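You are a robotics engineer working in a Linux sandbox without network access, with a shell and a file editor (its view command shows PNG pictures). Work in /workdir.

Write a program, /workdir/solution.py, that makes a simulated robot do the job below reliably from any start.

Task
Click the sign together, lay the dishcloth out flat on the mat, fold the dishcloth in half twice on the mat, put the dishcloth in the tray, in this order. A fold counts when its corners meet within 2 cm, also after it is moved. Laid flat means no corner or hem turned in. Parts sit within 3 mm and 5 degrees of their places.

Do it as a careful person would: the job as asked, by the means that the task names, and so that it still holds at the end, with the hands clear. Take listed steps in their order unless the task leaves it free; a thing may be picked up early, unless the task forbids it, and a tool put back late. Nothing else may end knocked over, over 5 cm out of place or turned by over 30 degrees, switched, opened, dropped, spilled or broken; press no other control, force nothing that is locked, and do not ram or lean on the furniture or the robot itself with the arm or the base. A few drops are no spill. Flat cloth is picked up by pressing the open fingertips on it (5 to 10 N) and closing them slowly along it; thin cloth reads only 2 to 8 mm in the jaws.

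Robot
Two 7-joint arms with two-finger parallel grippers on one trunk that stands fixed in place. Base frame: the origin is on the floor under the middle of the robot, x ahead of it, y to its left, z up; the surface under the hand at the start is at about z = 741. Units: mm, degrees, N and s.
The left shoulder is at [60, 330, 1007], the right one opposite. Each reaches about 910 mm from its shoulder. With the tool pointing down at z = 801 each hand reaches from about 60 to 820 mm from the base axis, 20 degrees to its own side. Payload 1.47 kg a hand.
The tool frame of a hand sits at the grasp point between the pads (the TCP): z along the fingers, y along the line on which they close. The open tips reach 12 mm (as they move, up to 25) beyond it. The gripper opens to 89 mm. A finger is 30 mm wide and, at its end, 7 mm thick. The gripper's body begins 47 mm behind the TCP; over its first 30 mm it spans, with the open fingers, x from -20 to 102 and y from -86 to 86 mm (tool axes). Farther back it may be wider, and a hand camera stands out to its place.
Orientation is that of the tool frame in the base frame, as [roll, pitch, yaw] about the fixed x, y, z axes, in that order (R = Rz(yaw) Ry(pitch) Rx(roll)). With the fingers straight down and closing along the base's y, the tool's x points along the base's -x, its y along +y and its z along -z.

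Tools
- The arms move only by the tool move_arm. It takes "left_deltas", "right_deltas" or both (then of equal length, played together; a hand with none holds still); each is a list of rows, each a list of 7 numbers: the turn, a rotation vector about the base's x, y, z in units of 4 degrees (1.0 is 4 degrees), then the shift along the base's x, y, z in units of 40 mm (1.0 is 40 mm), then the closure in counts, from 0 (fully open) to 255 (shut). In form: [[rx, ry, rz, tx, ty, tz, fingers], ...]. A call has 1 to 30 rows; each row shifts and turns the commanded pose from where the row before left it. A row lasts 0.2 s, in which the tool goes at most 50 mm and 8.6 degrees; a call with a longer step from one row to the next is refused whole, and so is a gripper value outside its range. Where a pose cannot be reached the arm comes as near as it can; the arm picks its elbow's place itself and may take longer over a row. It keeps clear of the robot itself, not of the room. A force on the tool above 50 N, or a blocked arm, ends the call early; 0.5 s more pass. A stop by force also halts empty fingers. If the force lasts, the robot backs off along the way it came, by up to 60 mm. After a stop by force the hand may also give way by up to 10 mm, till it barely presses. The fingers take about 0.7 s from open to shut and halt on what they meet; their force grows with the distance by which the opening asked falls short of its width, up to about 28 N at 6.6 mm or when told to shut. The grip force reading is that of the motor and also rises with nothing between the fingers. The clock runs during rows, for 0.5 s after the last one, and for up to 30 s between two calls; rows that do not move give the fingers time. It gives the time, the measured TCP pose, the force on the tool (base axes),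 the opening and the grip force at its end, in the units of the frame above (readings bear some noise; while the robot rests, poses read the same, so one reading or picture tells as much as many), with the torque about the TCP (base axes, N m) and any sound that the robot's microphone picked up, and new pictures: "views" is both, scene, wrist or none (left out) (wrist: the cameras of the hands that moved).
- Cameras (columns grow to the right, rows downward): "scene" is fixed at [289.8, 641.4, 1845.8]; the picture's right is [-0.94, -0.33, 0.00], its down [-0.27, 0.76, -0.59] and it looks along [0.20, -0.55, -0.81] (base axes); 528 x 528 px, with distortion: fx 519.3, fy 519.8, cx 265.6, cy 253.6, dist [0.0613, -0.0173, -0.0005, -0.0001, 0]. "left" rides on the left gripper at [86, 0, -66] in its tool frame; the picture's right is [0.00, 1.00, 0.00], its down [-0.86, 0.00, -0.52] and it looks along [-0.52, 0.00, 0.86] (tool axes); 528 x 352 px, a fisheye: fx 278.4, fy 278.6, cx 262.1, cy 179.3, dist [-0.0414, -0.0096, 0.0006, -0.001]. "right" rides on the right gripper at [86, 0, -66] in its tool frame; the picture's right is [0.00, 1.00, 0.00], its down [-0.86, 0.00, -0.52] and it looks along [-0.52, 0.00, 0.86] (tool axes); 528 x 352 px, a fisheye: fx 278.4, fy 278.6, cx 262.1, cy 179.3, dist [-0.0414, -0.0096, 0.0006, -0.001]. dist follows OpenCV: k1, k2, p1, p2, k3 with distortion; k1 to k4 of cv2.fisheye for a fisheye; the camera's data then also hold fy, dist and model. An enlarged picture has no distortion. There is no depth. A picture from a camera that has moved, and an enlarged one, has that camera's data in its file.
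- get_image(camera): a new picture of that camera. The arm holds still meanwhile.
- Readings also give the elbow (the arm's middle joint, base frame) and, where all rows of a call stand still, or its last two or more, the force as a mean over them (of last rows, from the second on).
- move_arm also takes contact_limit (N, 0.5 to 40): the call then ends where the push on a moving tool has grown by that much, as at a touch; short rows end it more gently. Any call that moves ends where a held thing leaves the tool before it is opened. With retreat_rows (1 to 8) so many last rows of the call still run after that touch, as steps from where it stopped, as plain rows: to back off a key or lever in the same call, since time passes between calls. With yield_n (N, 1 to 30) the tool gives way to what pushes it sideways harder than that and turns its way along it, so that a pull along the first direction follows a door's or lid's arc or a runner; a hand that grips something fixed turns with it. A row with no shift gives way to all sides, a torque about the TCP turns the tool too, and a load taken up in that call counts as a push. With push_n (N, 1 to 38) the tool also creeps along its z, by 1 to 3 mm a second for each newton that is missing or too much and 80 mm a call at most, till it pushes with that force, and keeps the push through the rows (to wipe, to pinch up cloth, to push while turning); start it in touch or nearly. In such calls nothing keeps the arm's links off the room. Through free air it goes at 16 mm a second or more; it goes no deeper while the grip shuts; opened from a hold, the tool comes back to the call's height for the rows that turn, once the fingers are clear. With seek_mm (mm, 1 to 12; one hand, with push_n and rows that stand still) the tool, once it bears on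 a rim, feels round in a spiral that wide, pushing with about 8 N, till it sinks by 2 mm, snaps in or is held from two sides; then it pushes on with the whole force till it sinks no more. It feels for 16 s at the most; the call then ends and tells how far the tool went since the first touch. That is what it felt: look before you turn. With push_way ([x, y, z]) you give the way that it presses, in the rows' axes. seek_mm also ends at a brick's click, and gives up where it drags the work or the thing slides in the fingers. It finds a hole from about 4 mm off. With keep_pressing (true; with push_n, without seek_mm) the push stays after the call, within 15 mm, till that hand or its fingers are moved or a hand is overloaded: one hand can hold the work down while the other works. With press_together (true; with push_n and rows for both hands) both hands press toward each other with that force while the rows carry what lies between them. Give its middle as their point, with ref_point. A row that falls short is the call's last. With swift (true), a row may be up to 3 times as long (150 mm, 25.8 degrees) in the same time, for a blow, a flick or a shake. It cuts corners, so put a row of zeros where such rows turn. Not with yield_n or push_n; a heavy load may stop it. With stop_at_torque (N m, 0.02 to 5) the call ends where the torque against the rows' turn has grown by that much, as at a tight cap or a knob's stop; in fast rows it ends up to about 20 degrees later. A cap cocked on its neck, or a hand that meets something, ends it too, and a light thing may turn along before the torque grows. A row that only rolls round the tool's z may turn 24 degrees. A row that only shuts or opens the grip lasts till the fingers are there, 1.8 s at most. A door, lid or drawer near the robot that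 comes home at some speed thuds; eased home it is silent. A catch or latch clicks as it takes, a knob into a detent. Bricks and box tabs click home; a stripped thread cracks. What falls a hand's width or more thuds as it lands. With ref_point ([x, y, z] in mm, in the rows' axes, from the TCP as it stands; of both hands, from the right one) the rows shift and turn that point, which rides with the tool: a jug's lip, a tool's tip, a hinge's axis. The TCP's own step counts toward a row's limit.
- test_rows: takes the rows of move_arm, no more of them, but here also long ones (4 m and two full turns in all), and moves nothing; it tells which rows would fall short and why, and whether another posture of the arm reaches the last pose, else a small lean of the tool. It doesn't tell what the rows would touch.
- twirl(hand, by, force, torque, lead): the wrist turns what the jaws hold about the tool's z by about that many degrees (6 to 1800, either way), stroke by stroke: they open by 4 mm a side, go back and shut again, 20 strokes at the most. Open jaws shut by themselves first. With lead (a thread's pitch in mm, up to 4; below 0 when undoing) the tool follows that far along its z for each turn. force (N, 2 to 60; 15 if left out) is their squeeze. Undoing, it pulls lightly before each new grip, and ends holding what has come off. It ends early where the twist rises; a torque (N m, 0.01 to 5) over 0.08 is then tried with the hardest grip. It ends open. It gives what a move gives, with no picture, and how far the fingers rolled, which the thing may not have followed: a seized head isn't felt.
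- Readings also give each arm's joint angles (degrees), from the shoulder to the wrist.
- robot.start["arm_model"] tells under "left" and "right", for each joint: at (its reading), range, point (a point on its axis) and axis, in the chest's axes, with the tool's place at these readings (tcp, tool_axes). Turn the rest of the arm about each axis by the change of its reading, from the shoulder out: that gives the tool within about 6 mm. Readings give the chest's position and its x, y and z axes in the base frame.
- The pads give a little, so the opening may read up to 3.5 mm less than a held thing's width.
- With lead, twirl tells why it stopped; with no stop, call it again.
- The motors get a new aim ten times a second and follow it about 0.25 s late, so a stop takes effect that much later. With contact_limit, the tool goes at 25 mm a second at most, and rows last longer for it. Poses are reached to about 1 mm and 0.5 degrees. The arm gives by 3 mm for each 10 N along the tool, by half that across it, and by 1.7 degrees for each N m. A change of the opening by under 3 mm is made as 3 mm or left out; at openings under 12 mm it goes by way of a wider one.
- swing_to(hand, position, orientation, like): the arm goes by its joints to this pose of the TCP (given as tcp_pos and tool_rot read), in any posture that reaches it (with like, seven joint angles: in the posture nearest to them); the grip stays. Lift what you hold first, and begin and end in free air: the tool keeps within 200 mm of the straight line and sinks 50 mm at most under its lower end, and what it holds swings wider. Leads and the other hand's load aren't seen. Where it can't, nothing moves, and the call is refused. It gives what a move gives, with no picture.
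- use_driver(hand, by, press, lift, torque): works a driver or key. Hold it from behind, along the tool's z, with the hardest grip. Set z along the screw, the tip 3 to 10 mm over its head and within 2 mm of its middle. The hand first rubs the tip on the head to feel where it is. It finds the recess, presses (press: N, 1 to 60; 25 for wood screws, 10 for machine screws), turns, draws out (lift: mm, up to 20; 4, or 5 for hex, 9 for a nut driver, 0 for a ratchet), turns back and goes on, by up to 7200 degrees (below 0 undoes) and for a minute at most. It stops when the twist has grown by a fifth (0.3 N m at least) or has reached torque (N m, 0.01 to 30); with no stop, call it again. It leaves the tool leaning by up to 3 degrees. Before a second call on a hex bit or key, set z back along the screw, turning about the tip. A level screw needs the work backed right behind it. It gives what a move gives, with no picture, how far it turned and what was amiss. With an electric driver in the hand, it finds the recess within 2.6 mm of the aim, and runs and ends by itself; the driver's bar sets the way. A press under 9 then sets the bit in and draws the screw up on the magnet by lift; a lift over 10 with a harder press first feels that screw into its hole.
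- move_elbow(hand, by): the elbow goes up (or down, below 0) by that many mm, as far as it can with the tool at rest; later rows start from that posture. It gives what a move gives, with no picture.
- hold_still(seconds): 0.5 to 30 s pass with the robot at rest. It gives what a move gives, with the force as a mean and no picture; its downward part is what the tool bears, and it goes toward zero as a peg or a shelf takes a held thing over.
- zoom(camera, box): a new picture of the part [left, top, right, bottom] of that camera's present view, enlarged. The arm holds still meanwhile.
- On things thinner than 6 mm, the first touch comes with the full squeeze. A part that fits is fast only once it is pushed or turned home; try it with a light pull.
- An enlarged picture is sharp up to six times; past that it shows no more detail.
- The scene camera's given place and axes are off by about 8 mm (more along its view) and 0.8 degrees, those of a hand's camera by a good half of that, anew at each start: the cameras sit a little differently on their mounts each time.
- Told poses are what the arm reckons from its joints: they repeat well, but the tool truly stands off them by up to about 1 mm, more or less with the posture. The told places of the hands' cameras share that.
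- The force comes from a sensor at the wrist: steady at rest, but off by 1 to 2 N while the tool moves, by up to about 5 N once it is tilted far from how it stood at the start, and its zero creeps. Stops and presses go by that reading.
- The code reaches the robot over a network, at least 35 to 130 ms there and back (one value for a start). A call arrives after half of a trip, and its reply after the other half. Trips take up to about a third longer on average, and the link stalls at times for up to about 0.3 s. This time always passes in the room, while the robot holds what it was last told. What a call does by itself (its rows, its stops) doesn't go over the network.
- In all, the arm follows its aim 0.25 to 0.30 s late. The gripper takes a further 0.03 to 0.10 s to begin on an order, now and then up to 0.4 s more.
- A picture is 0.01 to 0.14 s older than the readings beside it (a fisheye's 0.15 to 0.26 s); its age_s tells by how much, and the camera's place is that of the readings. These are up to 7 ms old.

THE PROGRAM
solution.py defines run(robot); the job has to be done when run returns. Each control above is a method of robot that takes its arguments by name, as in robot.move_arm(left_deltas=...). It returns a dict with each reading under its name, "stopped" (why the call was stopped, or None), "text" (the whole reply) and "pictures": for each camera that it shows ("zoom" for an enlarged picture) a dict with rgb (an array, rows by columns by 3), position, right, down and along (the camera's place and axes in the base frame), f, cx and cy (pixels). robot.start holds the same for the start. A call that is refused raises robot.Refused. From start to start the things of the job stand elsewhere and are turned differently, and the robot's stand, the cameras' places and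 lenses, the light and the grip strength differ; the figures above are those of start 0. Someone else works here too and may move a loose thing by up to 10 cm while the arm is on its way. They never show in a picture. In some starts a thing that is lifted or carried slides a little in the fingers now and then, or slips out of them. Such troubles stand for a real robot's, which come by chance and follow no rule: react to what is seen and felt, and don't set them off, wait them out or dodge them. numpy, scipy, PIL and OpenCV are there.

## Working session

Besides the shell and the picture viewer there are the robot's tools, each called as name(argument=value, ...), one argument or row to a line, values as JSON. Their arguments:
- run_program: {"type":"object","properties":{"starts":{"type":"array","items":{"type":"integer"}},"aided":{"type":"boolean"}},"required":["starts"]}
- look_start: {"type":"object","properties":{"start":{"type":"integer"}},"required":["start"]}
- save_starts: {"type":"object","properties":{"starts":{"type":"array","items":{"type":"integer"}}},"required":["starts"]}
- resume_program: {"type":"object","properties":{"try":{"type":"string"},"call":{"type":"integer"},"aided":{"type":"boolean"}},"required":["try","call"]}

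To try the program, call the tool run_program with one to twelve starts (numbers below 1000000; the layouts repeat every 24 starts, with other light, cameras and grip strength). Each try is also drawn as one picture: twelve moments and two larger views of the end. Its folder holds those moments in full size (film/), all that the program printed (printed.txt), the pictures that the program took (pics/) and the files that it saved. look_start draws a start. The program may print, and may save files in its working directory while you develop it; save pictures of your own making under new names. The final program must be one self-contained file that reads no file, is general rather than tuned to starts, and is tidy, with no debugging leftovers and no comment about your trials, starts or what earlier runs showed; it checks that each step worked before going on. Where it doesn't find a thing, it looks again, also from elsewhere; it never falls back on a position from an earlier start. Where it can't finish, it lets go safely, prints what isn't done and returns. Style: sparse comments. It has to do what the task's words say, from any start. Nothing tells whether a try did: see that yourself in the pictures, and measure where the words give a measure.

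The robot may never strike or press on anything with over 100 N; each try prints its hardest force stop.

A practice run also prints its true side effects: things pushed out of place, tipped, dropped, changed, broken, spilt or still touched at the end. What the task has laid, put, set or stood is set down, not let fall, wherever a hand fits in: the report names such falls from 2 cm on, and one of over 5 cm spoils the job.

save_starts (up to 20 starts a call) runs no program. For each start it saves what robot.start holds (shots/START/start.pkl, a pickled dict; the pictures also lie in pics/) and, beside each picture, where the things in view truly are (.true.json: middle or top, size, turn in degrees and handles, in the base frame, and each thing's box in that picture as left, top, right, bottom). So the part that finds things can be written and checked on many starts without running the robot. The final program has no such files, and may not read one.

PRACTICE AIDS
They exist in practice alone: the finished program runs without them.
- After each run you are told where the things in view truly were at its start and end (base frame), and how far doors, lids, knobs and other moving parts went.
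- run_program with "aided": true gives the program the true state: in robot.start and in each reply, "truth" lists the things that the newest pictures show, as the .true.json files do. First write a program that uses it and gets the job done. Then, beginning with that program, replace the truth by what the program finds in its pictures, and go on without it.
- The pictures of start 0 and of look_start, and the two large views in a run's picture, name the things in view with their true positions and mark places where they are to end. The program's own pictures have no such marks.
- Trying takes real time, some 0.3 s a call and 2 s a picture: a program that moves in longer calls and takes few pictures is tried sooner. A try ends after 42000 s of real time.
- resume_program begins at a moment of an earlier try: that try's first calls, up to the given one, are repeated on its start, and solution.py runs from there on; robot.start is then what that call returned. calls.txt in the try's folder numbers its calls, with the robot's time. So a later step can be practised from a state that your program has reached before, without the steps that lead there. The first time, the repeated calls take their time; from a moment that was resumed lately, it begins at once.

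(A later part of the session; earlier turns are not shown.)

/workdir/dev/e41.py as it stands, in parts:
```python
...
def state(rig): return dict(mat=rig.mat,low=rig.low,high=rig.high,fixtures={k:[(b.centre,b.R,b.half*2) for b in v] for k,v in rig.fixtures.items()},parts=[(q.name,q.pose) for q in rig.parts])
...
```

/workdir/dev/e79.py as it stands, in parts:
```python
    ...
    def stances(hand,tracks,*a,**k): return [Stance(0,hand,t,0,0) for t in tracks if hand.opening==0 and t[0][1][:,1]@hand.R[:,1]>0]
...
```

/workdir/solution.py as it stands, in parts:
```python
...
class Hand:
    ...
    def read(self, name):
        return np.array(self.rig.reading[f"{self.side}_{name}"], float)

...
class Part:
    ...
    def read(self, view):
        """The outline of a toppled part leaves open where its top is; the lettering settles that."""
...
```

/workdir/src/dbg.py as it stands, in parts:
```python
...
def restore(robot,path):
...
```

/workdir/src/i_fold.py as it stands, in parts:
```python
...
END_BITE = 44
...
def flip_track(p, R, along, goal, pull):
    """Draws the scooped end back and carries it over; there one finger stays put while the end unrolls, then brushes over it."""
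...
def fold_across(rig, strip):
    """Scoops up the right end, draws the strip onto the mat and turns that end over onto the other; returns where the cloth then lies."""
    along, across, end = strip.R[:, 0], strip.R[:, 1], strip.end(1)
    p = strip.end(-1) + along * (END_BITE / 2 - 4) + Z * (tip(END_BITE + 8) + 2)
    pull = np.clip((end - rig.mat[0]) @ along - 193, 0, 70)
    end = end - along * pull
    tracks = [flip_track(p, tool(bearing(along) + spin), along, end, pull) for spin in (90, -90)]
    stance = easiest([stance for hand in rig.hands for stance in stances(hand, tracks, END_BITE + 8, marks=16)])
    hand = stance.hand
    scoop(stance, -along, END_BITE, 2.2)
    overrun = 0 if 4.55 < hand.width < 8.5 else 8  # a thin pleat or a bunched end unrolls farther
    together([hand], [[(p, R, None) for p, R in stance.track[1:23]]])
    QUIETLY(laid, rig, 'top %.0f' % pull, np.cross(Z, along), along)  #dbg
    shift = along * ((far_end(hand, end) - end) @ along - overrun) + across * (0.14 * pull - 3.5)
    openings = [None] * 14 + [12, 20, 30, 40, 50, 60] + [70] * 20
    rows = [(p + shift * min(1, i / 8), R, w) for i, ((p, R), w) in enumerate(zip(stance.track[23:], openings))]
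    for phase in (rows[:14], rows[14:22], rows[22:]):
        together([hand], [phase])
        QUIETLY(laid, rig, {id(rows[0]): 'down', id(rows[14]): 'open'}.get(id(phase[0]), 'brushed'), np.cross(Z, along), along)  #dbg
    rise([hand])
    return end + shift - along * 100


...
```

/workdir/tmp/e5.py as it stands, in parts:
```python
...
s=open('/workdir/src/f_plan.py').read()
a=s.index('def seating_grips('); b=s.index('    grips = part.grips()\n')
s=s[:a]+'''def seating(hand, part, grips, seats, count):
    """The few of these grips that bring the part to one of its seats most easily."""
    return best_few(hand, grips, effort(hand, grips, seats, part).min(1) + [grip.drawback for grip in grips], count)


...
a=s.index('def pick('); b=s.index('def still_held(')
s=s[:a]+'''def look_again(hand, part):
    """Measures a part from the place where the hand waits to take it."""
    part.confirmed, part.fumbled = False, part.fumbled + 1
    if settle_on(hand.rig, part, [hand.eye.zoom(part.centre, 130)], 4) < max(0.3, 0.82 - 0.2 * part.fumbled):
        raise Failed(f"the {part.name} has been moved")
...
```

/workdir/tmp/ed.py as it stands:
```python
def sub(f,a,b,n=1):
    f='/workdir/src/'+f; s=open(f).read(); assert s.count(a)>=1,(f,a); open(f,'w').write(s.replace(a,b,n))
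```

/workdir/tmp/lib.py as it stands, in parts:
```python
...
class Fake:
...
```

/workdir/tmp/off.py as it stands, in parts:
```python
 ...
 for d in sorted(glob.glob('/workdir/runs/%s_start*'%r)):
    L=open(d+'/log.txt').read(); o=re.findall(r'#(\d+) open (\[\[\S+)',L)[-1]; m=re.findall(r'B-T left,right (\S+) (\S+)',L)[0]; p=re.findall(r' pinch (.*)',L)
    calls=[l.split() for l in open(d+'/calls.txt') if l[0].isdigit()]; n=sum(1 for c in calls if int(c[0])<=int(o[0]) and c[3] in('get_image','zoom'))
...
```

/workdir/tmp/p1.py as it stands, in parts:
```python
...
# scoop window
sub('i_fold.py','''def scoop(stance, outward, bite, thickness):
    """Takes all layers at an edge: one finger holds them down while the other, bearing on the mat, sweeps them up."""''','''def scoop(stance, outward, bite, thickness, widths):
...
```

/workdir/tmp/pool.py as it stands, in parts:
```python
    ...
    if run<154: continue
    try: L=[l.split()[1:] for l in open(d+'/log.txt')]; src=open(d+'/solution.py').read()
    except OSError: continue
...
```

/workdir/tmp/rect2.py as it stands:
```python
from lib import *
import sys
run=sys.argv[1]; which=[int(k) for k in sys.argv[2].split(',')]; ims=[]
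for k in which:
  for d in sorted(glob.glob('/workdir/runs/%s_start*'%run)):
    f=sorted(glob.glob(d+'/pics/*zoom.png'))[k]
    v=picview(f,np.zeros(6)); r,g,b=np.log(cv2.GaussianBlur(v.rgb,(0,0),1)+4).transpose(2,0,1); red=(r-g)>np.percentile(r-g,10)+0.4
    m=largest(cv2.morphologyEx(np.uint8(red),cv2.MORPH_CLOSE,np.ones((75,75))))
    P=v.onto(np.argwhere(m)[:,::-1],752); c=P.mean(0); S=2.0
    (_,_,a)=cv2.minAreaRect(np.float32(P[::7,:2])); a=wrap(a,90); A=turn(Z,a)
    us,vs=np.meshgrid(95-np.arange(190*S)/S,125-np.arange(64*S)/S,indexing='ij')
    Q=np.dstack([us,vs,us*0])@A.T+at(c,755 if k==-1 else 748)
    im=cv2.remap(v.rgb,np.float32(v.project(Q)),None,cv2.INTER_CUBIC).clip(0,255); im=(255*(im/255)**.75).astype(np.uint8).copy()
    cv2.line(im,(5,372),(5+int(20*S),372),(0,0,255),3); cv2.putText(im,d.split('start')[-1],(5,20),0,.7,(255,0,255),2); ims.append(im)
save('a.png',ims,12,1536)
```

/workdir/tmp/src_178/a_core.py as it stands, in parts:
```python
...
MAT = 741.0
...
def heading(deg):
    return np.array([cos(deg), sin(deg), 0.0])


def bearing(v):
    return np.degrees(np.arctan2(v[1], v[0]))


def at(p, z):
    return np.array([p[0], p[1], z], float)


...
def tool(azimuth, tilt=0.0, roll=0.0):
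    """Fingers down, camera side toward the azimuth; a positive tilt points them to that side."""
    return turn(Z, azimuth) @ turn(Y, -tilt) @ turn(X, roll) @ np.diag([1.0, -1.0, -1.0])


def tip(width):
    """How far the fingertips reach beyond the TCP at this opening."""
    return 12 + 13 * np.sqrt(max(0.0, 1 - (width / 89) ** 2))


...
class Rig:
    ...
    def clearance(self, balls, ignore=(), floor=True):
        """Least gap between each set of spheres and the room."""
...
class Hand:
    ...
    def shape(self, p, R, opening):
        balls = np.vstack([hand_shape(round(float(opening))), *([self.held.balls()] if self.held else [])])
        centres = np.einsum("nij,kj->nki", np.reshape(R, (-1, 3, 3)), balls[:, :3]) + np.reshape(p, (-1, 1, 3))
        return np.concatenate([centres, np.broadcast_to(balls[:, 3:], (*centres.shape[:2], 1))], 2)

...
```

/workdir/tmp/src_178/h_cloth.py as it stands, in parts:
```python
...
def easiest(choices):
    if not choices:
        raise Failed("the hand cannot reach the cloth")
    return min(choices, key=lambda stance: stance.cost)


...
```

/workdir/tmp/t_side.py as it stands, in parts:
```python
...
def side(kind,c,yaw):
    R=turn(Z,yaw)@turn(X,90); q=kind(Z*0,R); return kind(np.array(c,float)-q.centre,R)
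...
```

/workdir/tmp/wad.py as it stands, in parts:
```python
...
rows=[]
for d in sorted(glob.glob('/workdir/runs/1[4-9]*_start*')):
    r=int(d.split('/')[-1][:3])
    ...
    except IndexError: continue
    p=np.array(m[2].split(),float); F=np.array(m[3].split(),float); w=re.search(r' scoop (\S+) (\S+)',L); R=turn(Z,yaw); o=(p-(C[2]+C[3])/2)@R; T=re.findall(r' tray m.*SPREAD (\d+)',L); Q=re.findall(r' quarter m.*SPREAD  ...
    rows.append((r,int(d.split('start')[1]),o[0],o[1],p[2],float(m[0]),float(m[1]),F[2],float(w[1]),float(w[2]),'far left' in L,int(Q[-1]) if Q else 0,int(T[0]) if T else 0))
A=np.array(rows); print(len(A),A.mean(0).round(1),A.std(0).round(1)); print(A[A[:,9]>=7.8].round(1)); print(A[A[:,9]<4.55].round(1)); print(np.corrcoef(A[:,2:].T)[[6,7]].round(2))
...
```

```bash
cd /workdir; grep -E " (scoop|top|down|open \[|brushed|far|miss)" runs/180_start250/log.txt | tail -11 | cut -c1-120; cat > tmp/t242.py <<'P'
from lib import *
import sys
rig=restore(Fake(2),'/workdir/runs/180_start242/state.pkl'); M=rig.mat[0]; print(M,rig.tray.centre,bearing(rig.tray.R[:,0]))
along=heading(98); across=heading(188); e0=at(M+(107,-125,0),MAT)+across*70+along*5; e1=at(M+(53,273,0),MAT)+across*70+along*5
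p=e0+along*18+Z*(tip(52)+2)
for pull in (70,60,50,40,20,0):
    tracks=[flip_track(p,tool(98+s),along,e1-along*pull,pull) for s in (90,-90)]
    print(pull,[(h.side[0],round(s.cost,1),round(bearing(s.track[0][1][:,0]))) for h in rig.hands for s in stances(h,tracks,52,marks=16)[:2]],[[round(rig.clearance(rig.right.shape(q,R,w),floor=False)[0]) for q,R in (t[0],t[8]) for w in (52,6)] for t in tracks])
P
cd tmp; python3 t242.py
```

```text
#470 miss -4.4 roll 2.14 [ 514.8 -235.2  764.3] [-3.4 -1.3 10.6]
#471 miss -6.5 roll 1.92 [ 514.8 -235.2  764.3] [-3.5 -1.2 10.7]
#472 miss -1.9 roll 1.59 [ 514.8 -235.5  764.3] [-4.  -0.8 10.6]
#474 scoop 7.5 4.8
#476 top 0 [[-2,-6,-1],[11,-222,133],[15,-212,123]] y191
#478 far right 0.96 92.5 [-6,-4,0]
#480 down [[-2,-6,-1],[4,-68,9],[14,-70,6]] y191
#482 open [[-2,-6,-1],[3,12,0],[13,7,12]] y191
#484 brushed [[-2,-5,-1],[0,13,-1],[13,37,-2]] y198
#538 miss 1.5 roll 4.87 [501.9 -23.7 767.9] [-3.8 -1.6 10.8]
#540 scoop 6.5 3.5
[490. -98. 741.] [ 612. -448.  772.] -3.5
70 [] [[22, 37, -9, 12], [22, 37, -9, 12]]
60 [('r', np.float64(5.2), 8)] [[22, 37, -1, 18], [22, 37, -1, 18]]
50 [('r', np.float64(2.3), 8)] [[22, 37, 9, 24], [22, 37, 9, 24]]
40 [('r', np.float64(1.1), 8)] [[22, 37, 18, 29], [22, 37, 18, 29]]
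20 [('l', np.float64(8.3), 8), ('l', np.float64(8.6), -172), ('r', np.float64(1.1), 8)] [[22, 37, 30, 41], [22, 37, 30, 41]]
0 [('l', np.float64(3.6), 8), ('l', np.float64(4.0), -172), ('r', np.float64(1.1), 8)] [[22, 37, 59, 74], [22, 37, 59, 74]]
```

```bash
cd /workdir/tmp; cat > thin.py <<'P'
import glob,re,numpy as np
np.set_printoptions(precision=1,suppress=True,linewidth=200)
rows=[]
for d in sorted(glob.glob('/workdir/runs/1[4-9]*_start*')):
    r=int(d.split('/')[-1][:3])
    if r<147 or r in (163,): continue
    try: L=open(d+'/log.txt').read(); S=open(d+'/solution.py').read()
    except OSError: continue
    if re.search(r'CFG.*(a=(47|58)|ps)',L) or ' brushed ' not in L: continue
    pre=L[:L.index(' brushed ')+80]; w=re.findall(r' scoop (\S+) (\S+)',pre)
    if len(w)!=1: continue
    B=re.findall(r'B-T left,right (\S+) (\S+)',pre)[-1]
    if np.abs(np.subtract(eval(B[0])+eval(B[1]),(0,-4,5,-6))).max()>9: continue
    d1=re.search(r'CFG.*d1=(\d+)',L) or re.search(r'CFG=.*d1=(\d+)',S); d1=int(d1[1]); w0,w1=map(float,w[0])
    o=8*(r>=159 and w1<4.55 or r>=176 and w1>8.5); g=lambda k:np.array(eval(re.findall(r' %s (?:\d+ )?(\[\[\S+) y'%k,pre)[-1]))
    Q=re.findall(r' quarter m.* (\S+) SPREAD (\d+)',L); T=re.findall(r' tray m.*SPREAD (\d+)',L); k=d1+o-11
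    rows.append((r,int(d.split('start')[1]),w0,w1,'far left' in L,g('down')[1,1]+k,g('down')[2,1]+k,g('open')[1,1]+k,g('open')[2,1]+k,g('brushed')[2,1]+k,eval(Q[-1][0])[1][1]+k,eval(Q[-1][0])[2][1]+k,k,int(Q[-1][1]),int(T[-1]) if T else 0))
A=np.array(rows); A=A[A[:,3].argsort()]
print('run start w0 w1 left down2 down3 open2 open3 br3 Q2 Q3 k Q T'); print(A[A[:,3]<5.25])
for lo,hi in ((5.25,5.6),(5.6,6),(6,6.4),(6.4,7),(7,8.5),(8.5,20)):
    B=A[(A[:,3]>=lo)&(A[:,3]<hi)]; print(lo,len(B),B[:,5:12].mean(0),B[:,10:12].std(0))
P
python3 thin.py
```

```text
run start w0 w1 left down2 down3 open2 open3 br3 Q2 Q3 k Q T
[[167.   89.    8.1   4.    1.  -66.  -53.   12.   -9.    0.   11.    1.    7.   13.    9. ]
 [150.   78.    8.8   4.1   1.  -61.  -55.   21.   -7.   11.   20.   14.    6.   24.   24. ]
 [159.   86.    7.1   4.3   0.  -64.  -54.   19.    6.   30.   19.   17.   14.   11.    6. ]
 [160.  192.    8.9   4.4   0.  -65.  -57.    9.   -4.    2.    8.    3.   14.   16.   12. ]
 [153.   85.    8.8   4.8   0.  -85.  -87.    5.    2.   19.    5.    9.    6.   11.   15. ]
 [149.   77.    6.1   4.8   0.  -75.  -80.    3.    1.   12.    3.    9.    6.   10.   24. ]
 [152.   77.    7.1   4.8   0.  -86.  -87.    3.    0.   11.    5.   -4.    6.   13.   20. ]
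 [151.   80.    6.    4.8   0.  -75.  -71.    4.  -30.   -5.    6.    3.    6.    7.   15. ]
 [156.   85.    6.    4.8   0.  -64.  -58.    7.   -4.    1.    6.    1.    6.   11.   11. ]
 [167.   82.    8.1   4.8   0.  -66.  -63.    8.    3.    6.    8.    4.   -1.   13.   13. ]
 [167.   85.    8.1   4.8   0.  -65.  -58.    7.   -3.    9.    8.    3.   -2.   16.   15. ]
 [180.  250.    7.5   4.8   0.  -69.  -71.   11.    6.   36.   11.   25.   -1.   36.   33. ]
 [160.  181.    7.2   4.8   0.  -59.  -51.    9.   -8.    2.    8.    2.    6.   13.   12. ]
 [158.  177.    6.8   4.8   0.  -62.  -61.    7.  -10.   -1.    6.    0.    6.   11.    9. ]
 [159.   77.    6.8   4.8   0.  -65.  -61.    7.   -5.    1.    7.    0.    6.   12.   21. ]
 [156.   72.    7.5   4.8   0.  -68.  -56.    6.  -10.    9.    7.    2.    6.   13.   10. ]
 [160.  184.    6.8   4.9   0.  -71.  -69.    6.   -1.   15.    6.    6.    6.   10.    8. ]
 [150.   75.    6.3   5.    0.  -71.  -75.    4.   -1.   11.    2.    8.    6.   17.   15. ]
 [180.  248.    5.8   5.    0.  -67.  -62.    5.   -7.    4.    5.    0.   -1.   14.   14. ]
 [153.   82.    6.3   5.1   0.  -78.  -78.    4.    0.   15.    5.    8.    6.    9.   19. ]
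 [180.  243.    6.8   5.1   0.  -67.  -70.    3.   -3.   15.    3.    4.   -1.   12.   15. ]
 [147.  149.    8.1   5.2   0.  -69.  -68.   16.  -37.   12.   17.   14.    6.   22.   16. ]
 [155.  148.    7.9   5.2   0.  -64.  -63.    8.    4.   21.    9.   11.    6.    8.   65. ]
 [157.  148.    7.9   5.2   0.  -69.  -71.   11.    4.   21.   11.   12.    6.   12.   14. ]]
5.25 9 [-67.4 -64.9   5.   -4.4   8.4   5.3   4.6] [3.4 3.4]
5.6 31 [-65.3 -64.4   5.7  -3.4   9.5   5.6   5.5] [3.  5.4]
6 41 [-68.  -67.2   4.2  -3.1  11.2   4.4   5. ] [3.  4.2]
6.4 78 [-67.3 -66.8   3.6  -4.4   9.1   3.5   3.7] [3.6 5.6]
7 6 [-66.2 -62.8   4.2 -17.7  -2.2   4.   -0.7] [4. 6.]
8.5 5 [-68.8 -80.8   9.  -17.4 -10.4  11.  -15.6] [ 6.  39.7]
```

```bash
cd /workdir/tmp; cat >> thin.py <<'P'
for k in (6,0,-1,-2,-3):
    B=A[A[:,12]==k]; B=B[B[:,0]>=154]; print('k',k,len(B),'Q',np.sort(B[:,13]).astype(int).tolist()[-12:],np.median(B[:,13]),'T',np.sort(B[:,14]).astype(int).tolist()[-8:],np.median(B[:,14]))
P
python3 thin.py | tail -5; mv ../runs/180_start242 ../runs/x180_start242; rm -f a.png; python3 rect2.py 180 -1; mv ../runs/x180_start242 ../runs/180_start242
```

```text
k 6 75 Q [16, 16, 16, 17, 17, 17, 17, 19, 19, 19, 21, 25] 13.0 T [20, 20, 21, 21, 21, 22, 51, 65] 11.0
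k 0 27 Q [14, 14, 14, 14, 14, 14, 15, 15, 15, 15, 16, 17] 14.0 T [14, 15, 16, 16, 17, 18, 18, 44] 13.0
k -1 13 Q [12, 13, 13, 14, 14, 14, 14, 14, 15, 16, 16, 36] 14.0 T [14, 14, 15, 15, 16, 17, 17, 33] 14.0
k -2 8 Q [12, 13, 13, 14, 14, 16, 16, 27] 14.0 T [12, 13, 15, 18, 19, 19, 23, 76] 18.5
k -3 2 Q [11, 17] 14.0 T [21, 48] 34.5
```

View /workdir/tmp/a.png

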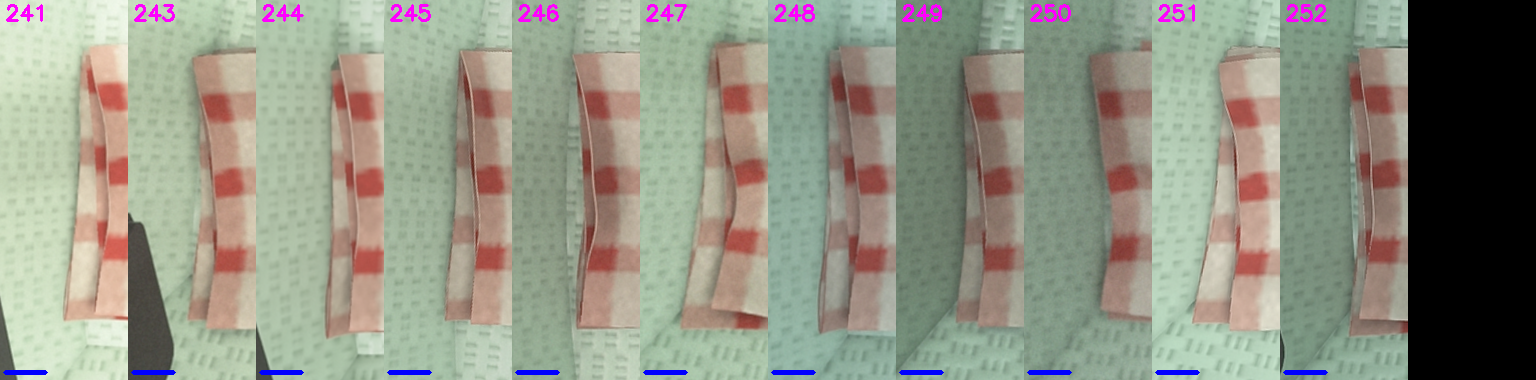

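```bash
cd /workdir/tmp; python3 - <<'P'
from ed import sub
sub('i_fold.py','''    pull = np.clip((end - rig.mat[0]) @ along - 193, 0, 70)
    end = end - along * pull
    tracks = [flip_track(p, tool(bearing(along) + spin), along, end, pull) for spin in (90, -90)]
    stance = easiest([stance for hand in rig.hands for stance in stances(hand, tracks, END_BITE + 8, marks=16)])
    hand = stance.hand
''','''    for pull in np.clip((end - rig.mat[0]) @ along - 193, 0, 70) * np.array([1, 0.85, 0.7, 0.4, 0]):
        tracks = [flip_track(p, tool(bearing(along) + spin), along, end - along * pull, pull) for spin in (90, -90)]
        choices = [stance for hand in rig.hands for stance in stances(hand, tracks, END_BITE + 8, marks=16)]
        if choices:
            break
    stance = easiest(choices)
    hand, end = stance.hand, end - along * pull
''')
sub('i_fold.py',"overrun = 0 if 4.55 < hand.width < 8.5 else 8 ","overrun = np.interp(hand.width, (4.3, 5, 6.2, 8, 9), (9, 4, 0, 0, 8)) ")
P
cd ..; sed -n 330,475p src/g_sign.py; grep -n "def drag" -A75 src/f_plan.py | head -130
```

```text
def back_off(rig):
    """Takes both hands up and away from whatever they are close to."""
    for hand in rig.hands:
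        hand.aim_p, hand.aim_R = hand.p, hand.R
        if hand.held is None and hand.opening < 20:
            hand.grip(45)
        if hand.room(hand.q[None], hand.width, alone=True)[0] < 25:
            hand.play(hand.line(hand.p + Z * 60, step=12))


def free_spot(rig):
    spots = np.array([rig.mat[0] + (dx, dy, 0) for dx in (0, -70, 60) for dy in (-40, -130, 40)])
    return spots[np.minimum(rig.clearance(np.c_[spots, np.zeros(len(spots))][:, None], floor=False), 130).argmax()]


def make_sure(rig, part):
    """Looks at a fitted part and presses it home if it stands proud; tells whether it is seen in its seat."""
    for attempt in range(3):
        proud = proudness(rig, part)
        if proud is None or proud < 2:
            return proud is not None
        if press_home(rig, part) and attempt:
            return True
    raise Hopeless(f"the {part.name} does not go home")


def fetch(rig, part, seat):
    """Gets the part into a hand and returns the pose in which that hand can seat it, or else takes a step toward that."""
    seats, spot = [(seat[0], seat[1] @ turn(Z, spin)) for spin in part.spins], free_spot(rig)
    if way := part.missed < 2 and plan(rig, part, seats, spot):
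        hand, grip, pose, final = way
        dbg('PLAN', part.name, hand.side, final)  #dbg
        pick(hand, part, grip)
        return pose if final else set_down(hand, pose)
    if way := part.missed < 2 and type(part) is Card and part.flat and plan_hand_over(rig, part, seats, spot):
        dbg('HANDOVER', way[0].hand.side, way[0].cost, way[1].cost, fmt(way[2][0]), fmt(way[2][1][:, 2] * 100), fmt(way[0].track[0][1].T * 100))  #dbg
        hand_over(part, *way[:-1])
        return way[-1]
    part.confirmed, part.missed = False, 0
    for foot in rig.all(Foot):
        if norm(part.centre - foot.p) < 200:
            inspect(rig, foot)
    stance = way_out(rig, part, spot)
    dbg('DRAG', part.name, stance.hand.side, stance.cost, fmt(part.centre), fmt(stance.track[-1][0] - stance.track[0][0]), fmt(stance.track[0][1] * 100))  #dbg
    slide([stance], 10)
    before = part.pose
    part.place(part.p + stance.track[-1][0] - stance.track[0][0], part.R)
    if not inspect(rig, part):
        part.place(*before)
    return None


def look_on_sign(rig, part, p, R):
    """Looks for a part that has fallen at its seat; it may have dropped in or, if it is the card, stick there askew."""
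    kind = type(part)
    expected = [kind(p + Z * up, R) for up in (0, part.travel / 2, part.travel)]
    askew = [R @ turn(Y, twist) for twist in (32, -32) if kind is Card]
    rig.parts.remove(part)
    if not examine(rig, kind, expected[0].centre, expected + [kind(expected[1].centre - A[:, 2] * part.height / 2, A) for A in askew]):
        rig.parts.append(part)


def dropped_in(rig, kind, host, seat):
    """Presses home a loose part that is known to sit in its seat; tells whether there was one."""
    for part in rig.all(kind):
        if part.confirmed and not (part.host or part.holder) and part.sits_in(*compose(host.pose, seat)):
            part.place(*compose(host.pose, seat), host=host)
            felt = press_home(rig, part)
            if not (make_sure(rig, part) or felt):
                lose(rig.right, part, "is not in its place")
            return True
    return False


def mount(rig, kind, host, place):
    """Gets one part into its place on the host, picking up from wherever a failed attempt has left off."""
    foot, seat, troubles = rig.all(Foot)[0], (np.array(place, float), np.eye(3)), 0
    foot.confirmed = False
    for _ in range(18):
        hand = next((hand for hand in rig.hands if hand.held), None)
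        try:
            for part in rig.all(kind):
                if part.host and norm(part.local[0] - place) < 10:
                    if make_sure(rig, part):
                        return
                    lose(rig.right, part, "is not in its place")
                fallen, part.fallen = part.fallen, False
                if fallen and norm((part.p - compose(host.pose, seat)[0])[:2]) < 30:
                    look_on_sign(rig, part, *compose(host.pose, seat))
            if hand:
                still_held(hand)
                if not inspect(rig, foot) or troubles % (4 if kind is Card else 2) == 0:
                    put_aside(hand)
                    if not (foot.confirmed or inspect(rig, foot)):
                        raise Failed("the foot was not found")
                    continue
            else:
                part = locate(rig, kind)
                if dropped_in(rig, kind, host, seat):
                    return
                pose = fetch(rig, part, compose(host.pose, seat))
                if not pose:
                    continue
                hand, seat = part.holder, (seat[0], host.R.T @ pose[1])
            click_in(hand, foot, host, seat)
        except Failed as why:
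            print(f"Trying again: {why}.")
            troubles += 1
            back_off(rig)
    raise Hopeless(f"the {kind.__name__.lower()} could not be fitted")


def put_aside(hand):
    """Sets the held part down on the mat in the way that suits the arm best."""
    part = hand.held
    rests = part.rests(free_spot(hand.rig)) or Part.rests(part, free_spot(hand.rig))
    rests += [(p, R @ turn(Z, spin)) for p, R in rests for spin in part.spins if type(part) is Post]
    rests, lifts = zip(*[((p + Z * lift, R), lift) for p, R in rests for lift in (0, 5, 10)])
    hold = (-part.local[1].T @ part.local[0], part.local[1].T)
    hand.held = None
    cost = effort(hand, [Grip(hold, hold, hand.squeezed, True, 0)], rests, part)[0] + np.multiply(lifts, 5)
    hand.held = part
    if not np.isfinite(cost.min()):
        raise Failed(f"the {part.name} cannot be set down")
    hand.other.park()
    set_down(hand, rests[cost.argmin()])


def build_sign(rig):
    for kind, host, place in SEATS:
        mount(rig, kind, next(part for part in rig.all(host) if host is Foot or part.host), place)
```

```bash
cd /workdir; grep -n "def way_out" -A48 src/f_plan.py; python3 - <<'P'
import glob,cv2,json,numpy as np
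d='runs/180_start249'
calls=[l.split() for l in open(d+'/calls.txt') if l[0].isdigit()]; pc=[int(c[0]) for c in calls if c[3] in ('get_image','zoom')]
fs=[f for f in sorted(glob.glob(d+'/pics/*.png')) if '/000_' not in f]
sel=[(c,f) for c,f in zip(pc,fs) if 240<c<268 and 'zoom' in f][-5:]+[(c,f) for c,f in zip(pc,fs) if 352<c<400 and 'zoom' in f][:3]
print([c for c,f in sel])
ims=[]
for c,f in sel:
    im=cv2.resize(np.uint8(255*(cv2.imread(f)/255)**.7),(380,380)); cv2.putText(im,str(c),(5,25),0,.8,(255,0,255),2); ims.append(im)
while len(ims)<8: ims.append(ims[0]*0)
cv2.imwrite('tmp/a.png',np.vstack([np.hstack(ims[:4]),np.hstack(ims[4:8])]))
P
```

```text
137:def way_out(rig, part, spot):
138-    """The stance in which the fingertips draw the part to where it lies freer."""
139-    shifts = np.array([heading(yaw) * length for yaw in range(0, 360, 10) for length in (45, 85, 125)])
140-    steps = np.linspace(0, shifts, 13).swapaxes(0, 1)
141-    gaps = rig.clearance(part.balls() + np.pad(steps, ((0, 0), (0, 0), (0, 1)))[:, :, None], [part], floor=False)
142-    ends = part.centre + shifts
143-    merit = np.minimum(gaps[:, -1], 70) - norm(ends - spot) / 4 - sum(np.maximum(0, 60 - norm(ends - place)) for place in rig.dragged)
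144-    possible = (gaps.min(1) > np.minimum(gaps[:, 0], 6) - 1.5) & ((ends[:, :2] > rig.low + 60) & (ends[:, :2] < rig.high - 60)).all(1)
145-    starts = {hand: pressing_poses(hand, part) for hand in rig.hands}
146-    for margin, i in itertools.product((7, 1), sorted(np.flatnonzero(possible), key=lambda i: -merit[i])[:40]):
147-        choices = []
148-        for hand, (places, tools, cost) in starts.items():
149-            fit = (np.abs(tools[:, 2, 1]) < 0.4) | (np.abs(tools[:, :, 1] @ unit(shifts[i])) < 0.2) | (type(part) is not Post)
150-            for step in steps[i, ::-3]:
151-                balls = hand.shape(places[fit] + step, tools[fit], 10)
152-                balls[..., 3] += (margin - 1) * (balls[..., 3] > 8)
153-                fit[fit] = rig.clearance(balls, [part], floor=False) > 1
154-            few = np.flatnonzero(fit)[:25]
155-            tracks = [[(p + step, R) for step in steps[i]] for p, R in zip(places[few], tools[few])]
156-            choices += stances(hand, tracks, 10, cost[few], 7, [part], 1) if tracks else []
157-        if choices:
158-            rig.dragged += [part.centre, ends[i]]
159-            return easiest(choices)
160-    raise Failed(f"no hand can get at the {part.name}")
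[246, 251, 255, 267, 354, 358, 366]
```

View /workdir/tmp/a.png

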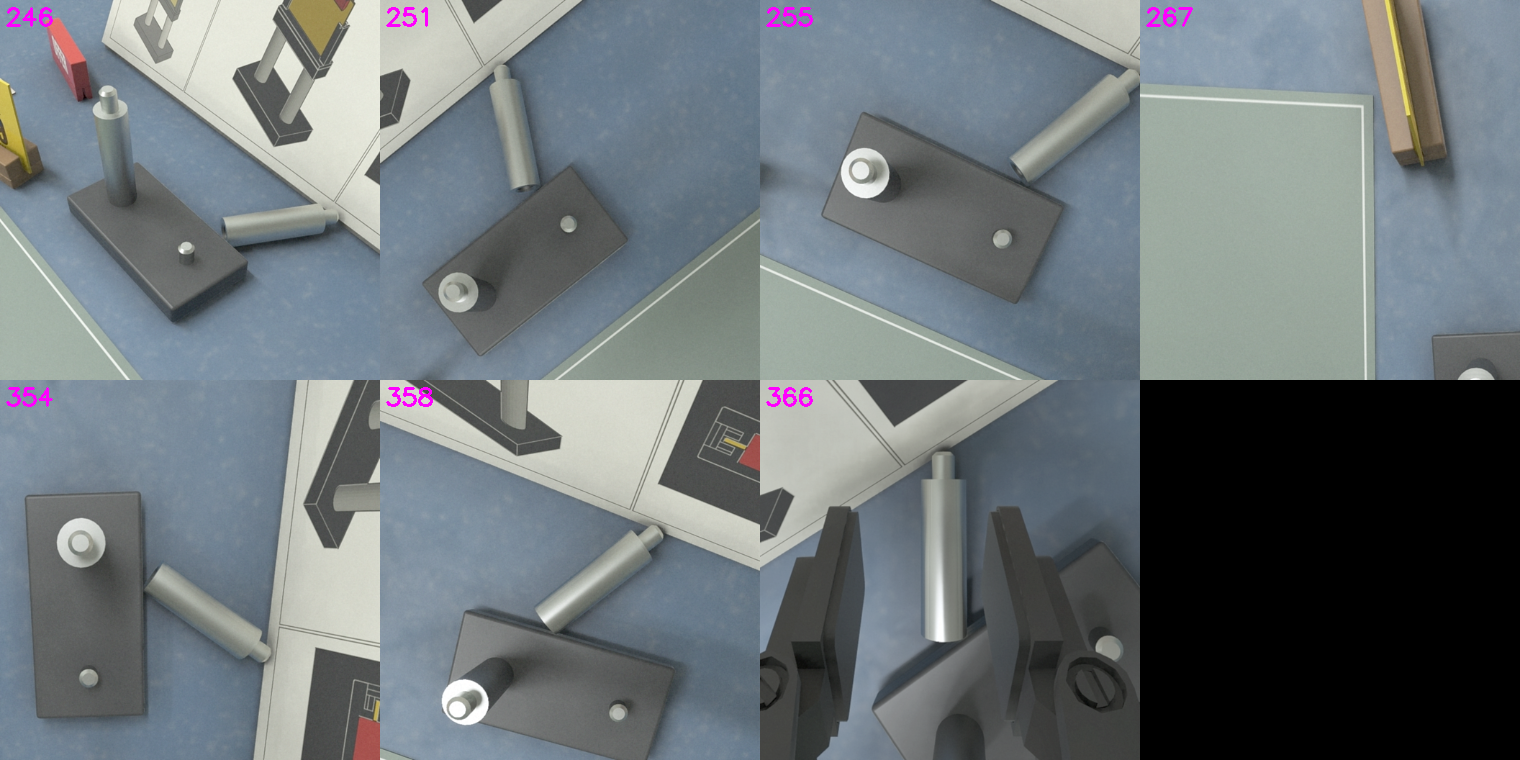

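```bash
cd /workdir; grep -n "^def \|^class " src/e_chart.py; sed -n 10,33p src/g_sign.py; sed -n 107,113p src/g_sign.py; sed -n '/^def recognise/,$p' src/e_chart.py
```

```text
24:def shades(view):
44:def matches(colours, shade):
49:def grown(mask, mm):
56:def largest(mask):
61:def footprint(pieces, half):
68:def share(layer, mask):
73:class Chart:
141:def look_over(rig, shift=0):
155:def find_furniture(rig, chart):
178:def walls(tray):
188:def find_tray(rig, chart):
199:def mask_known(rig, chart, sought=None):
216:def find_parts(rig, views):
231:def settle_on(rig, part, views, reach):
238:def best_fit(rig, part, sighting, view):
252:def recognise(rig, part, eye):
277:def inspect(rig, part, anew=True):
303:def take_stock(rig, views, kinds):
314:def votes(rig, kind, view):
330:class Hull:
396:def circle(rig, point):
414:def examine(rig, kind, centre, expected=()):
438:def hunt(rig, kind, views):
448:def survey(rig):
def locate(rig, kind):
    """A loose part of this kind; if one is missing the table is searched again, and from under the cloth."""
    for shift in (0, 60, -60, None):
        loose = sorted((part for part in rig.all(kind) if not part.host), key=lambda part: part.fumbled)
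        if any(part.touches_cloth for part in loose[:1]) and kind is not Card:
            uncover(rig)
        for part in loose:
            if not (part.confirmed or inspect(rig, part)):
                rig.parts.remove(part)
                rig.strayed = True
        if len(rig.all(kind)) == dict(KIT)[kind]:
            if loose[0].touches_cloth and kind is not Card and not rig.uncovered:
                return locate(rig, kind)
            return loose[0]
        if shift is None:
            raise Hopeless(f"the {kind.__name__.lower()} was not found")
        if shift == 60 or not (shift or rig.strayed):
            uncover(rig)
        rig.doubted, views = [], list(look_over(rig, shift))
        take_stock(rig, views, [kind])
        if len(rig.all(kind)) < dict(KIT)[kind] and rig.strayed:
            hunt(rig, kind, views)


def lose(hand, part, how):
    """Gives a part up as fallen from where it last was."""
    part.fallen, part.confirmed, hand.rig.strayed = True, False, True
    part.place(at(part.p, TABLE), turn(Z, hand.outward(part.p) + 90))
    raise Failed(f"the {part.name} {how}")


def recognise(rig, part, eye):
    """Searches for the part around its last place and measures it."""
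    kind, before = type(part), part.pose
    chart = Chart([eye.wide()], part.centre - 170, part.centre + 170)
    nearness = np.clip(1.1 - norm(chart.grid - part.centre[:2]) / 400, 0, 1)
    found = chart.find(kind, mask_known(rig, chart, part) * nearness, rig.disturbed)
    if found[0][0] < 0.25:
        return False
    sightings = [kind(p, R @ turn(Z, 180) if kind is Foot and R[:, 0] @ part.R[:, 0] < 0 else R)
                 for sure, (p, R) in found[:None if rig.disturbed else 1] if sure > 0.25]
    view = eye.zoom(sightings[0].centre, 170)
    support, pose = max((best_fit(rig, part, sighting, view) for sighting in sightings), key=lambda way: way[0])
    part.confirmed = support > 0.63
    part.place(*(pose if part.confirmed else before))
    if part.confirmed:
        part.read(view)
        chart.cover(part.pieces(), 3)
        cloth = grown(grown(chart.layer("cloth", TABLE + 5) > 0.5, -6), 6)
        part.touches_cloth = (cloth & (norm(chart.grid - part.centre[:2]) < 30)).sum() > 10
        dbg2('near cloth', part.name, np.min(norm(chart.grid - part.centre[:2])[cloth], initial=200).round(), part.touches_cloth)  #dbg
        if kind is Card and part.in_block:
            rig.fixtures["block"] = [Box(at(part.p, TABLE + 10), turn(Z, bearing(part.R[:, 0])), (76, 28, 20))]
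    return part.confirmed


def inspect(rig, part, anew=True):
    """Looks at a part from close by, from several places if need be, and anew if it lies far off; tells whether it is there."""
    hands = sorted((hand for hand in rig.hands if not hand.held), key=lambda hand: norm(part.p - hand.chain.shoulder))
    tried, expected = [], part.centre
    for hand in hands:
        spots = hand.eye.vantages(part.centre, hand.outward(part.p) + np.arange(-70, 71, 35), (20, 35, 50, 65), (250,), alone=True)

        def drawback(spot):
            camera = spot[0] + spot[1] @ hand.eye.place
            ray = unit(part.centre - camera)
            hidden = np.any([box.hides(camera, part.pieces()[0], 4) for box in neighbours(rig, part)], 0).mean()
            askance = abs(abs(ray @ part.R[:, 1]) - part.facing) * (abs(part.R[2, 1]) < 0.5)
            return (spot[3] + 8 * (1 + ray[2]) + 12 * askance + 15 * hidden
                    + sum(max(0, 40 - norm(turn_between(R, spot[1]))) for R in tried) / 4)

        for _ in range(min(len(spots), 3 - len(tried))):
            spot = min(spots, key=drawback)
            tried.append(spot[1])
            hand.other.park()
            hand.grip(89)
            hand.go(*spot[:3])
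            if recognise(rig, part, hand.eye):
                return not anew or norm(part.centre - expected) < 70 or inspect(rig, part, False)
    return False


def take_stock(rig, views, kinds):
    """Finds parts in the wide pictures and keeps those of these kinds only if a closer look bears them out."""
    for _ in range(4):
        find_parts(rig, views)
        wrong = [part for kind in kinds for part in rig.all(kind) if not (part.host or part.confirmed or inspect(rig, part))]
        rig.doubted += wrong
        rig.parts = [part for part in rig.parts if part not in wrong]
        if not wrong:
            return


def votes(rig, kind, view):
    """What each pixel says for or against a part of this kind along its ray.

    What known things hide does not count against it, and a ground that may have its shade counts less for it.
    """
    colours, mat = shades(view), Box(rig.mat[0], turn(Z, rig.mat[1]), (340, 470, 1))
    top = block(*np.transpose([rig.low, rig.high]), (TABLE,))
    ground = view.onto(np.indices(view.size).T, TABLE)
    doubtful = ((ground < top[0] - Z) | (ground > top[-1] + Z)).any(-1)
    doubtful |= stencil(view, [box.lattice() for name in ("leaflet", "carton") for box in rig.fixtures.get(name, [])], 2)
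    match = matches(colours, kind.shade) | matches(colours, "grey") & (mat.distance(ground) > 3) & (kind is Frame)
    known = [piece for part in rig.parts for piece in part.pieces()] + [box.lattice() for box in rig.fixtures.get("block", [])]
    alike = [piece for part in rig.parts if part.shade == kind.shade for piece in part.pieces()]
    return np.where(match, 1 - 0.6 * doubtful, -2.0 * ~stencil(view, known, 1)) * ~stencil(view, alike, 2) * ~own_hand(view, 5)


class Hull:
    """For each cell of space, how far the pictures agree on a part of this kind there."""

    def __init__(self, rig, kind, views, low, high, cell):
        self.foot, self.kind, self.low, self.cell = rig.all(Foot)[0], kind, at(np.maximum(low[:2], rig.low + 20), TABLE + 1), cell
        spans = [np.arange(a, b, cell) for a, b in zip(self.low, at(np.minimum(high[:2], rig.high - 20), TABLE + 200))]
        self.grid = np.stack(np.meshgrid(*spans, indexing="ij"), -1)
        total = sum(cv2.remap(np.float32(votes(rig, kind, view)), np.float32(view.project(self.grid)).reshape(len(self.grid), -1, 2),
                              None, cv2.INTER_LINEAR) for view in views)
        self.values, leaflet = np.clip(total / 3, -1, 1).reshape(self.grid.shape[:3]), rig.fixtures["leaflet"][0]
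        live, self.gaps = self.values > -1, np.full(self.values.shape, 99.0)
        self.gaps[live] = rig.clearance(np.pad(self.grid[live], ((0, 0), (0, 1)))[:, None])
        behind = (self.grid - leaflet.centre) @ leaflet.R
        self.values[(self.gaps < -2) | (behind[..., 0] > 0) & (np.abs(behind[..., 1]) < 220)] = -1

    def at(self, points):
        """The agreement at these points, and how far they are from anything that could bear the part."""
        cells = np.rint((points - self.low) / self.cell).astype(int)
        inside = np.clip(cells, 0, np.subtract(self.values.shape, 1))
        index = tuple(np.moveaxis(inside, -1, 0))
        return np.where((cells == inside).all(-1), self.values[index], -1), self.gaps[index]

    def tumbled(self):
        """Scores and poses of the part in any orientation, found by letting random ones climb."""
        rng, model = np.random.default_rng(0), self.kind(0 * Z, np.eye(3))
        points, seeds = model.marrow(), self.grid[self.values > 0.35]
        if not len(seeds):
            return []

        def score(centres, turns):
            values, gaps = self.at(np.einsum("nij,kj->nki", turns.as_matrix(), points) + centres[:, None])
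            return values.mean(1) - np.clip(gaps.min(1) - 6, 0, 40) / 40 - norm((centres - self.foot.p)[:, :2]) / 2000

        turns = Rotation.from_quat(rng.normal(size=(20000, 4)))
        centres = rng.choice(seeds, len(turns)) - turns.apply(rng.choice(points, len(turns)))
        scores = score(centres, turns)
        for spread in np.repeat((8, 5, 3, 2, 1), 12):
            best = scores.argsort()[-int(80 * spread):]
            centres, turns, scores = centres[best], turns[best], scores[best]
            moved = centres + rng.normal(0, spread / 2, centres.shape)
            turned = Rotation.from_rotvec(rng.normal(0, spread / 50, centres.shape)) * turns
            now = score(moved, turned)
            better = now > scores
            centres[better], scores[better] = moved[better], now[better]
            turns = Rotation.from_quat(np.where(better[:, None], turned.as_quat(), turns.as_quat()))
        return [(value, (centre - R @ model.centre, R)) for value, centre, R in zip(scores, centres, turns.as_matrix())]

    def perched(self):
        """Scores and poses of a post that stands on the foot; only its top shows."""
        places = block(range(-50, 51, 2), range(-24, 25, 2), (14,)) @ self.foot.R.T + self.foot.p
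        scores = self.at(places[:, None] + barrel([(6, 60), (3, 60), (2, 68)]))[0].mean(1)
        return [(scores.max(), (places[scores.argmax()], np.eye(3)))]

    def likeliest(self, count):
        """The best few poses that differ from each other, as parts."""
        found = []
        for score, pose in sorted(self.tumbled() + (self.perched() if self.kind is Post else []), key=lambda way: -way[0]):
            part = self.kind(*pose)
            if score > 0.1 and all(norm(part.centre - other.centre) > 8 or abs(part.R[:, 2] @ other.R[:, 2]) < 0.9 for other in found):
                found.append(part)
                dbg2('  hull', part.name, round(float(score), 2), fmt(part.centre), fmt(part.R.T * 100))  #dbg
                if len(found) == count:
                    break
        return found


def circle(rig, point):
    """Wide and enlarged pictures of a place from up to four different sides."""
    wides, zooms, rays = [], [], []
    for hand in sorted(rig.hands, key=lambda hand: -norm(point - hand.chain.shoulder)):
        spots = hand.eye.vantages(point, hand.outward(point) + np.arange(-90, 91, 30), (10, 30, 50, 65), (250,), alone=True)
        spots = [(spot, unit(point - spot[0] - spot[1] @ hand.eye.place)) for spot in spots]
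        for _ in range(min(len(spots), 4 - len(rays) if rays or norm(point - hand.chain.shoulder) < norm(point - hand.other.chain.shoulder) else 2)):
            spot, ray = min(spots, key=lambda way: way[0][3] / 40 - min((norm(way[1] - ray) for ray in rays), default=0) + 0.5 * way[1][2])
            rays.append(ray)
            with contextlib.suppress(Failed):
                hand.other.park()
                hand.grip(89)
                hand.go(*spot[:3])
                wides.append(hand.eye.wide())
                zooms.append(hand.eye.zoom(point, 170))
    return wides, zooms


def examine(rig, kind, centre, expected=()):
    """Looks from several sides for a part that rests at this place in whatever way; adds and returns it if it is there."""
    (wides, zooms), foot, fits = circle(rig, centre), rig.all(Foot)[0], []
    if KEEP_HUNT: pickle.dump(dict(kind=kind.__name__, centre=centre, expected=[q.pose for q in expected], views=[[({**v.picture, 'rgb': cv2.imencode('.png', v.picture['rgb'])[1]}, v.p, v.R, v.width, v.mount) for v in vs] for vs in (wides, zooms)]), open('hunt%d.pkl' % len(LOG), 'wb')); keep(rig, 'huntstate%d.pkl' % len(LOG))  #dbg
    if not wides:
        return None
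    if expected:
        settle_on(rig, foot, zooms, 4)
    hull = Hull(rig, kind, wides, centre - 90, centre + 90, 2.5)
    for sighting in (*expected, *hull.likeliest(3)):
        for part in (kind(*guess) for guess in sighting.guesses()[:None if kind is Post else 1]):
            rig.parts.append(part)
            support = measure(rig, part, zooms, (4, 4, 4), (5, 5, 5))
            fits.append((support + 0.2 * hull.at(part.marrow() @ part.R.T + part.centre)[0].mean(), rig.parts.pop()))
    support, part = max(fits, key=lambda way: way[0], default=(0, None))
    if support < 0.58:
        return None
    part.read(max(zooms, key=lambda view: abs(view.axes[2] @ part.R[:, 1])))
    part.confirmed = True
    rig.parts.append(part)
    dbg('HUNTED', part.name, round(support, 2), fmt(part.centre), fmt(part.R.T * 100))  #dbg
    return part


def hunt(rig, kind, views):
    """Searches the table for a part that has come to rest in some odd way, leaning or lying on other things."""
    table = Hull(rig, kind, views, rig.low, rig.high, 5)
    for _ in range(3):
        rough = table.likeliest(1)
        if not rough or examine(rig, kind, rough[0].centre):
            return
        table.values[norm(table.grid - rough[0].centre) < 45] = -1


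def survey(rig):
    """Charts the table and calibrates both cameras on the sign's foot."""
    views = {}
    for shift in (0, 60, -60):
        views.update(look_over(rig, shift))
        try:
            chart = Chart(list(views))
            find_furniture(rig, chart)
            find_tray(rig, chart)
            take_stock(rig, list(views), [Foot])
            for foot, hand in itertools.product(rig.all(Foot), rig.hands):
                if not hand.eye.calibrated:
                    calibrate(hand, foot)
        except Failed as why:
            print(f"Looking again: {why}.")
        if all(hand.eye.calibrated for hand in rig.hands):
            break
        rig.parts, rig.doubted = [], []
    else:
        raise Failed("the things on the table were not found")
    chart = Chart([view.mounted(eye.mount) for view, eye in views.items()])
    find_furniture(rig, chart)
    find_tray(rig, chart)
    rig.parts = rig.all(Foot)
    take_stock(rig, chart.views, [kind for kind, _ in KIT])
```

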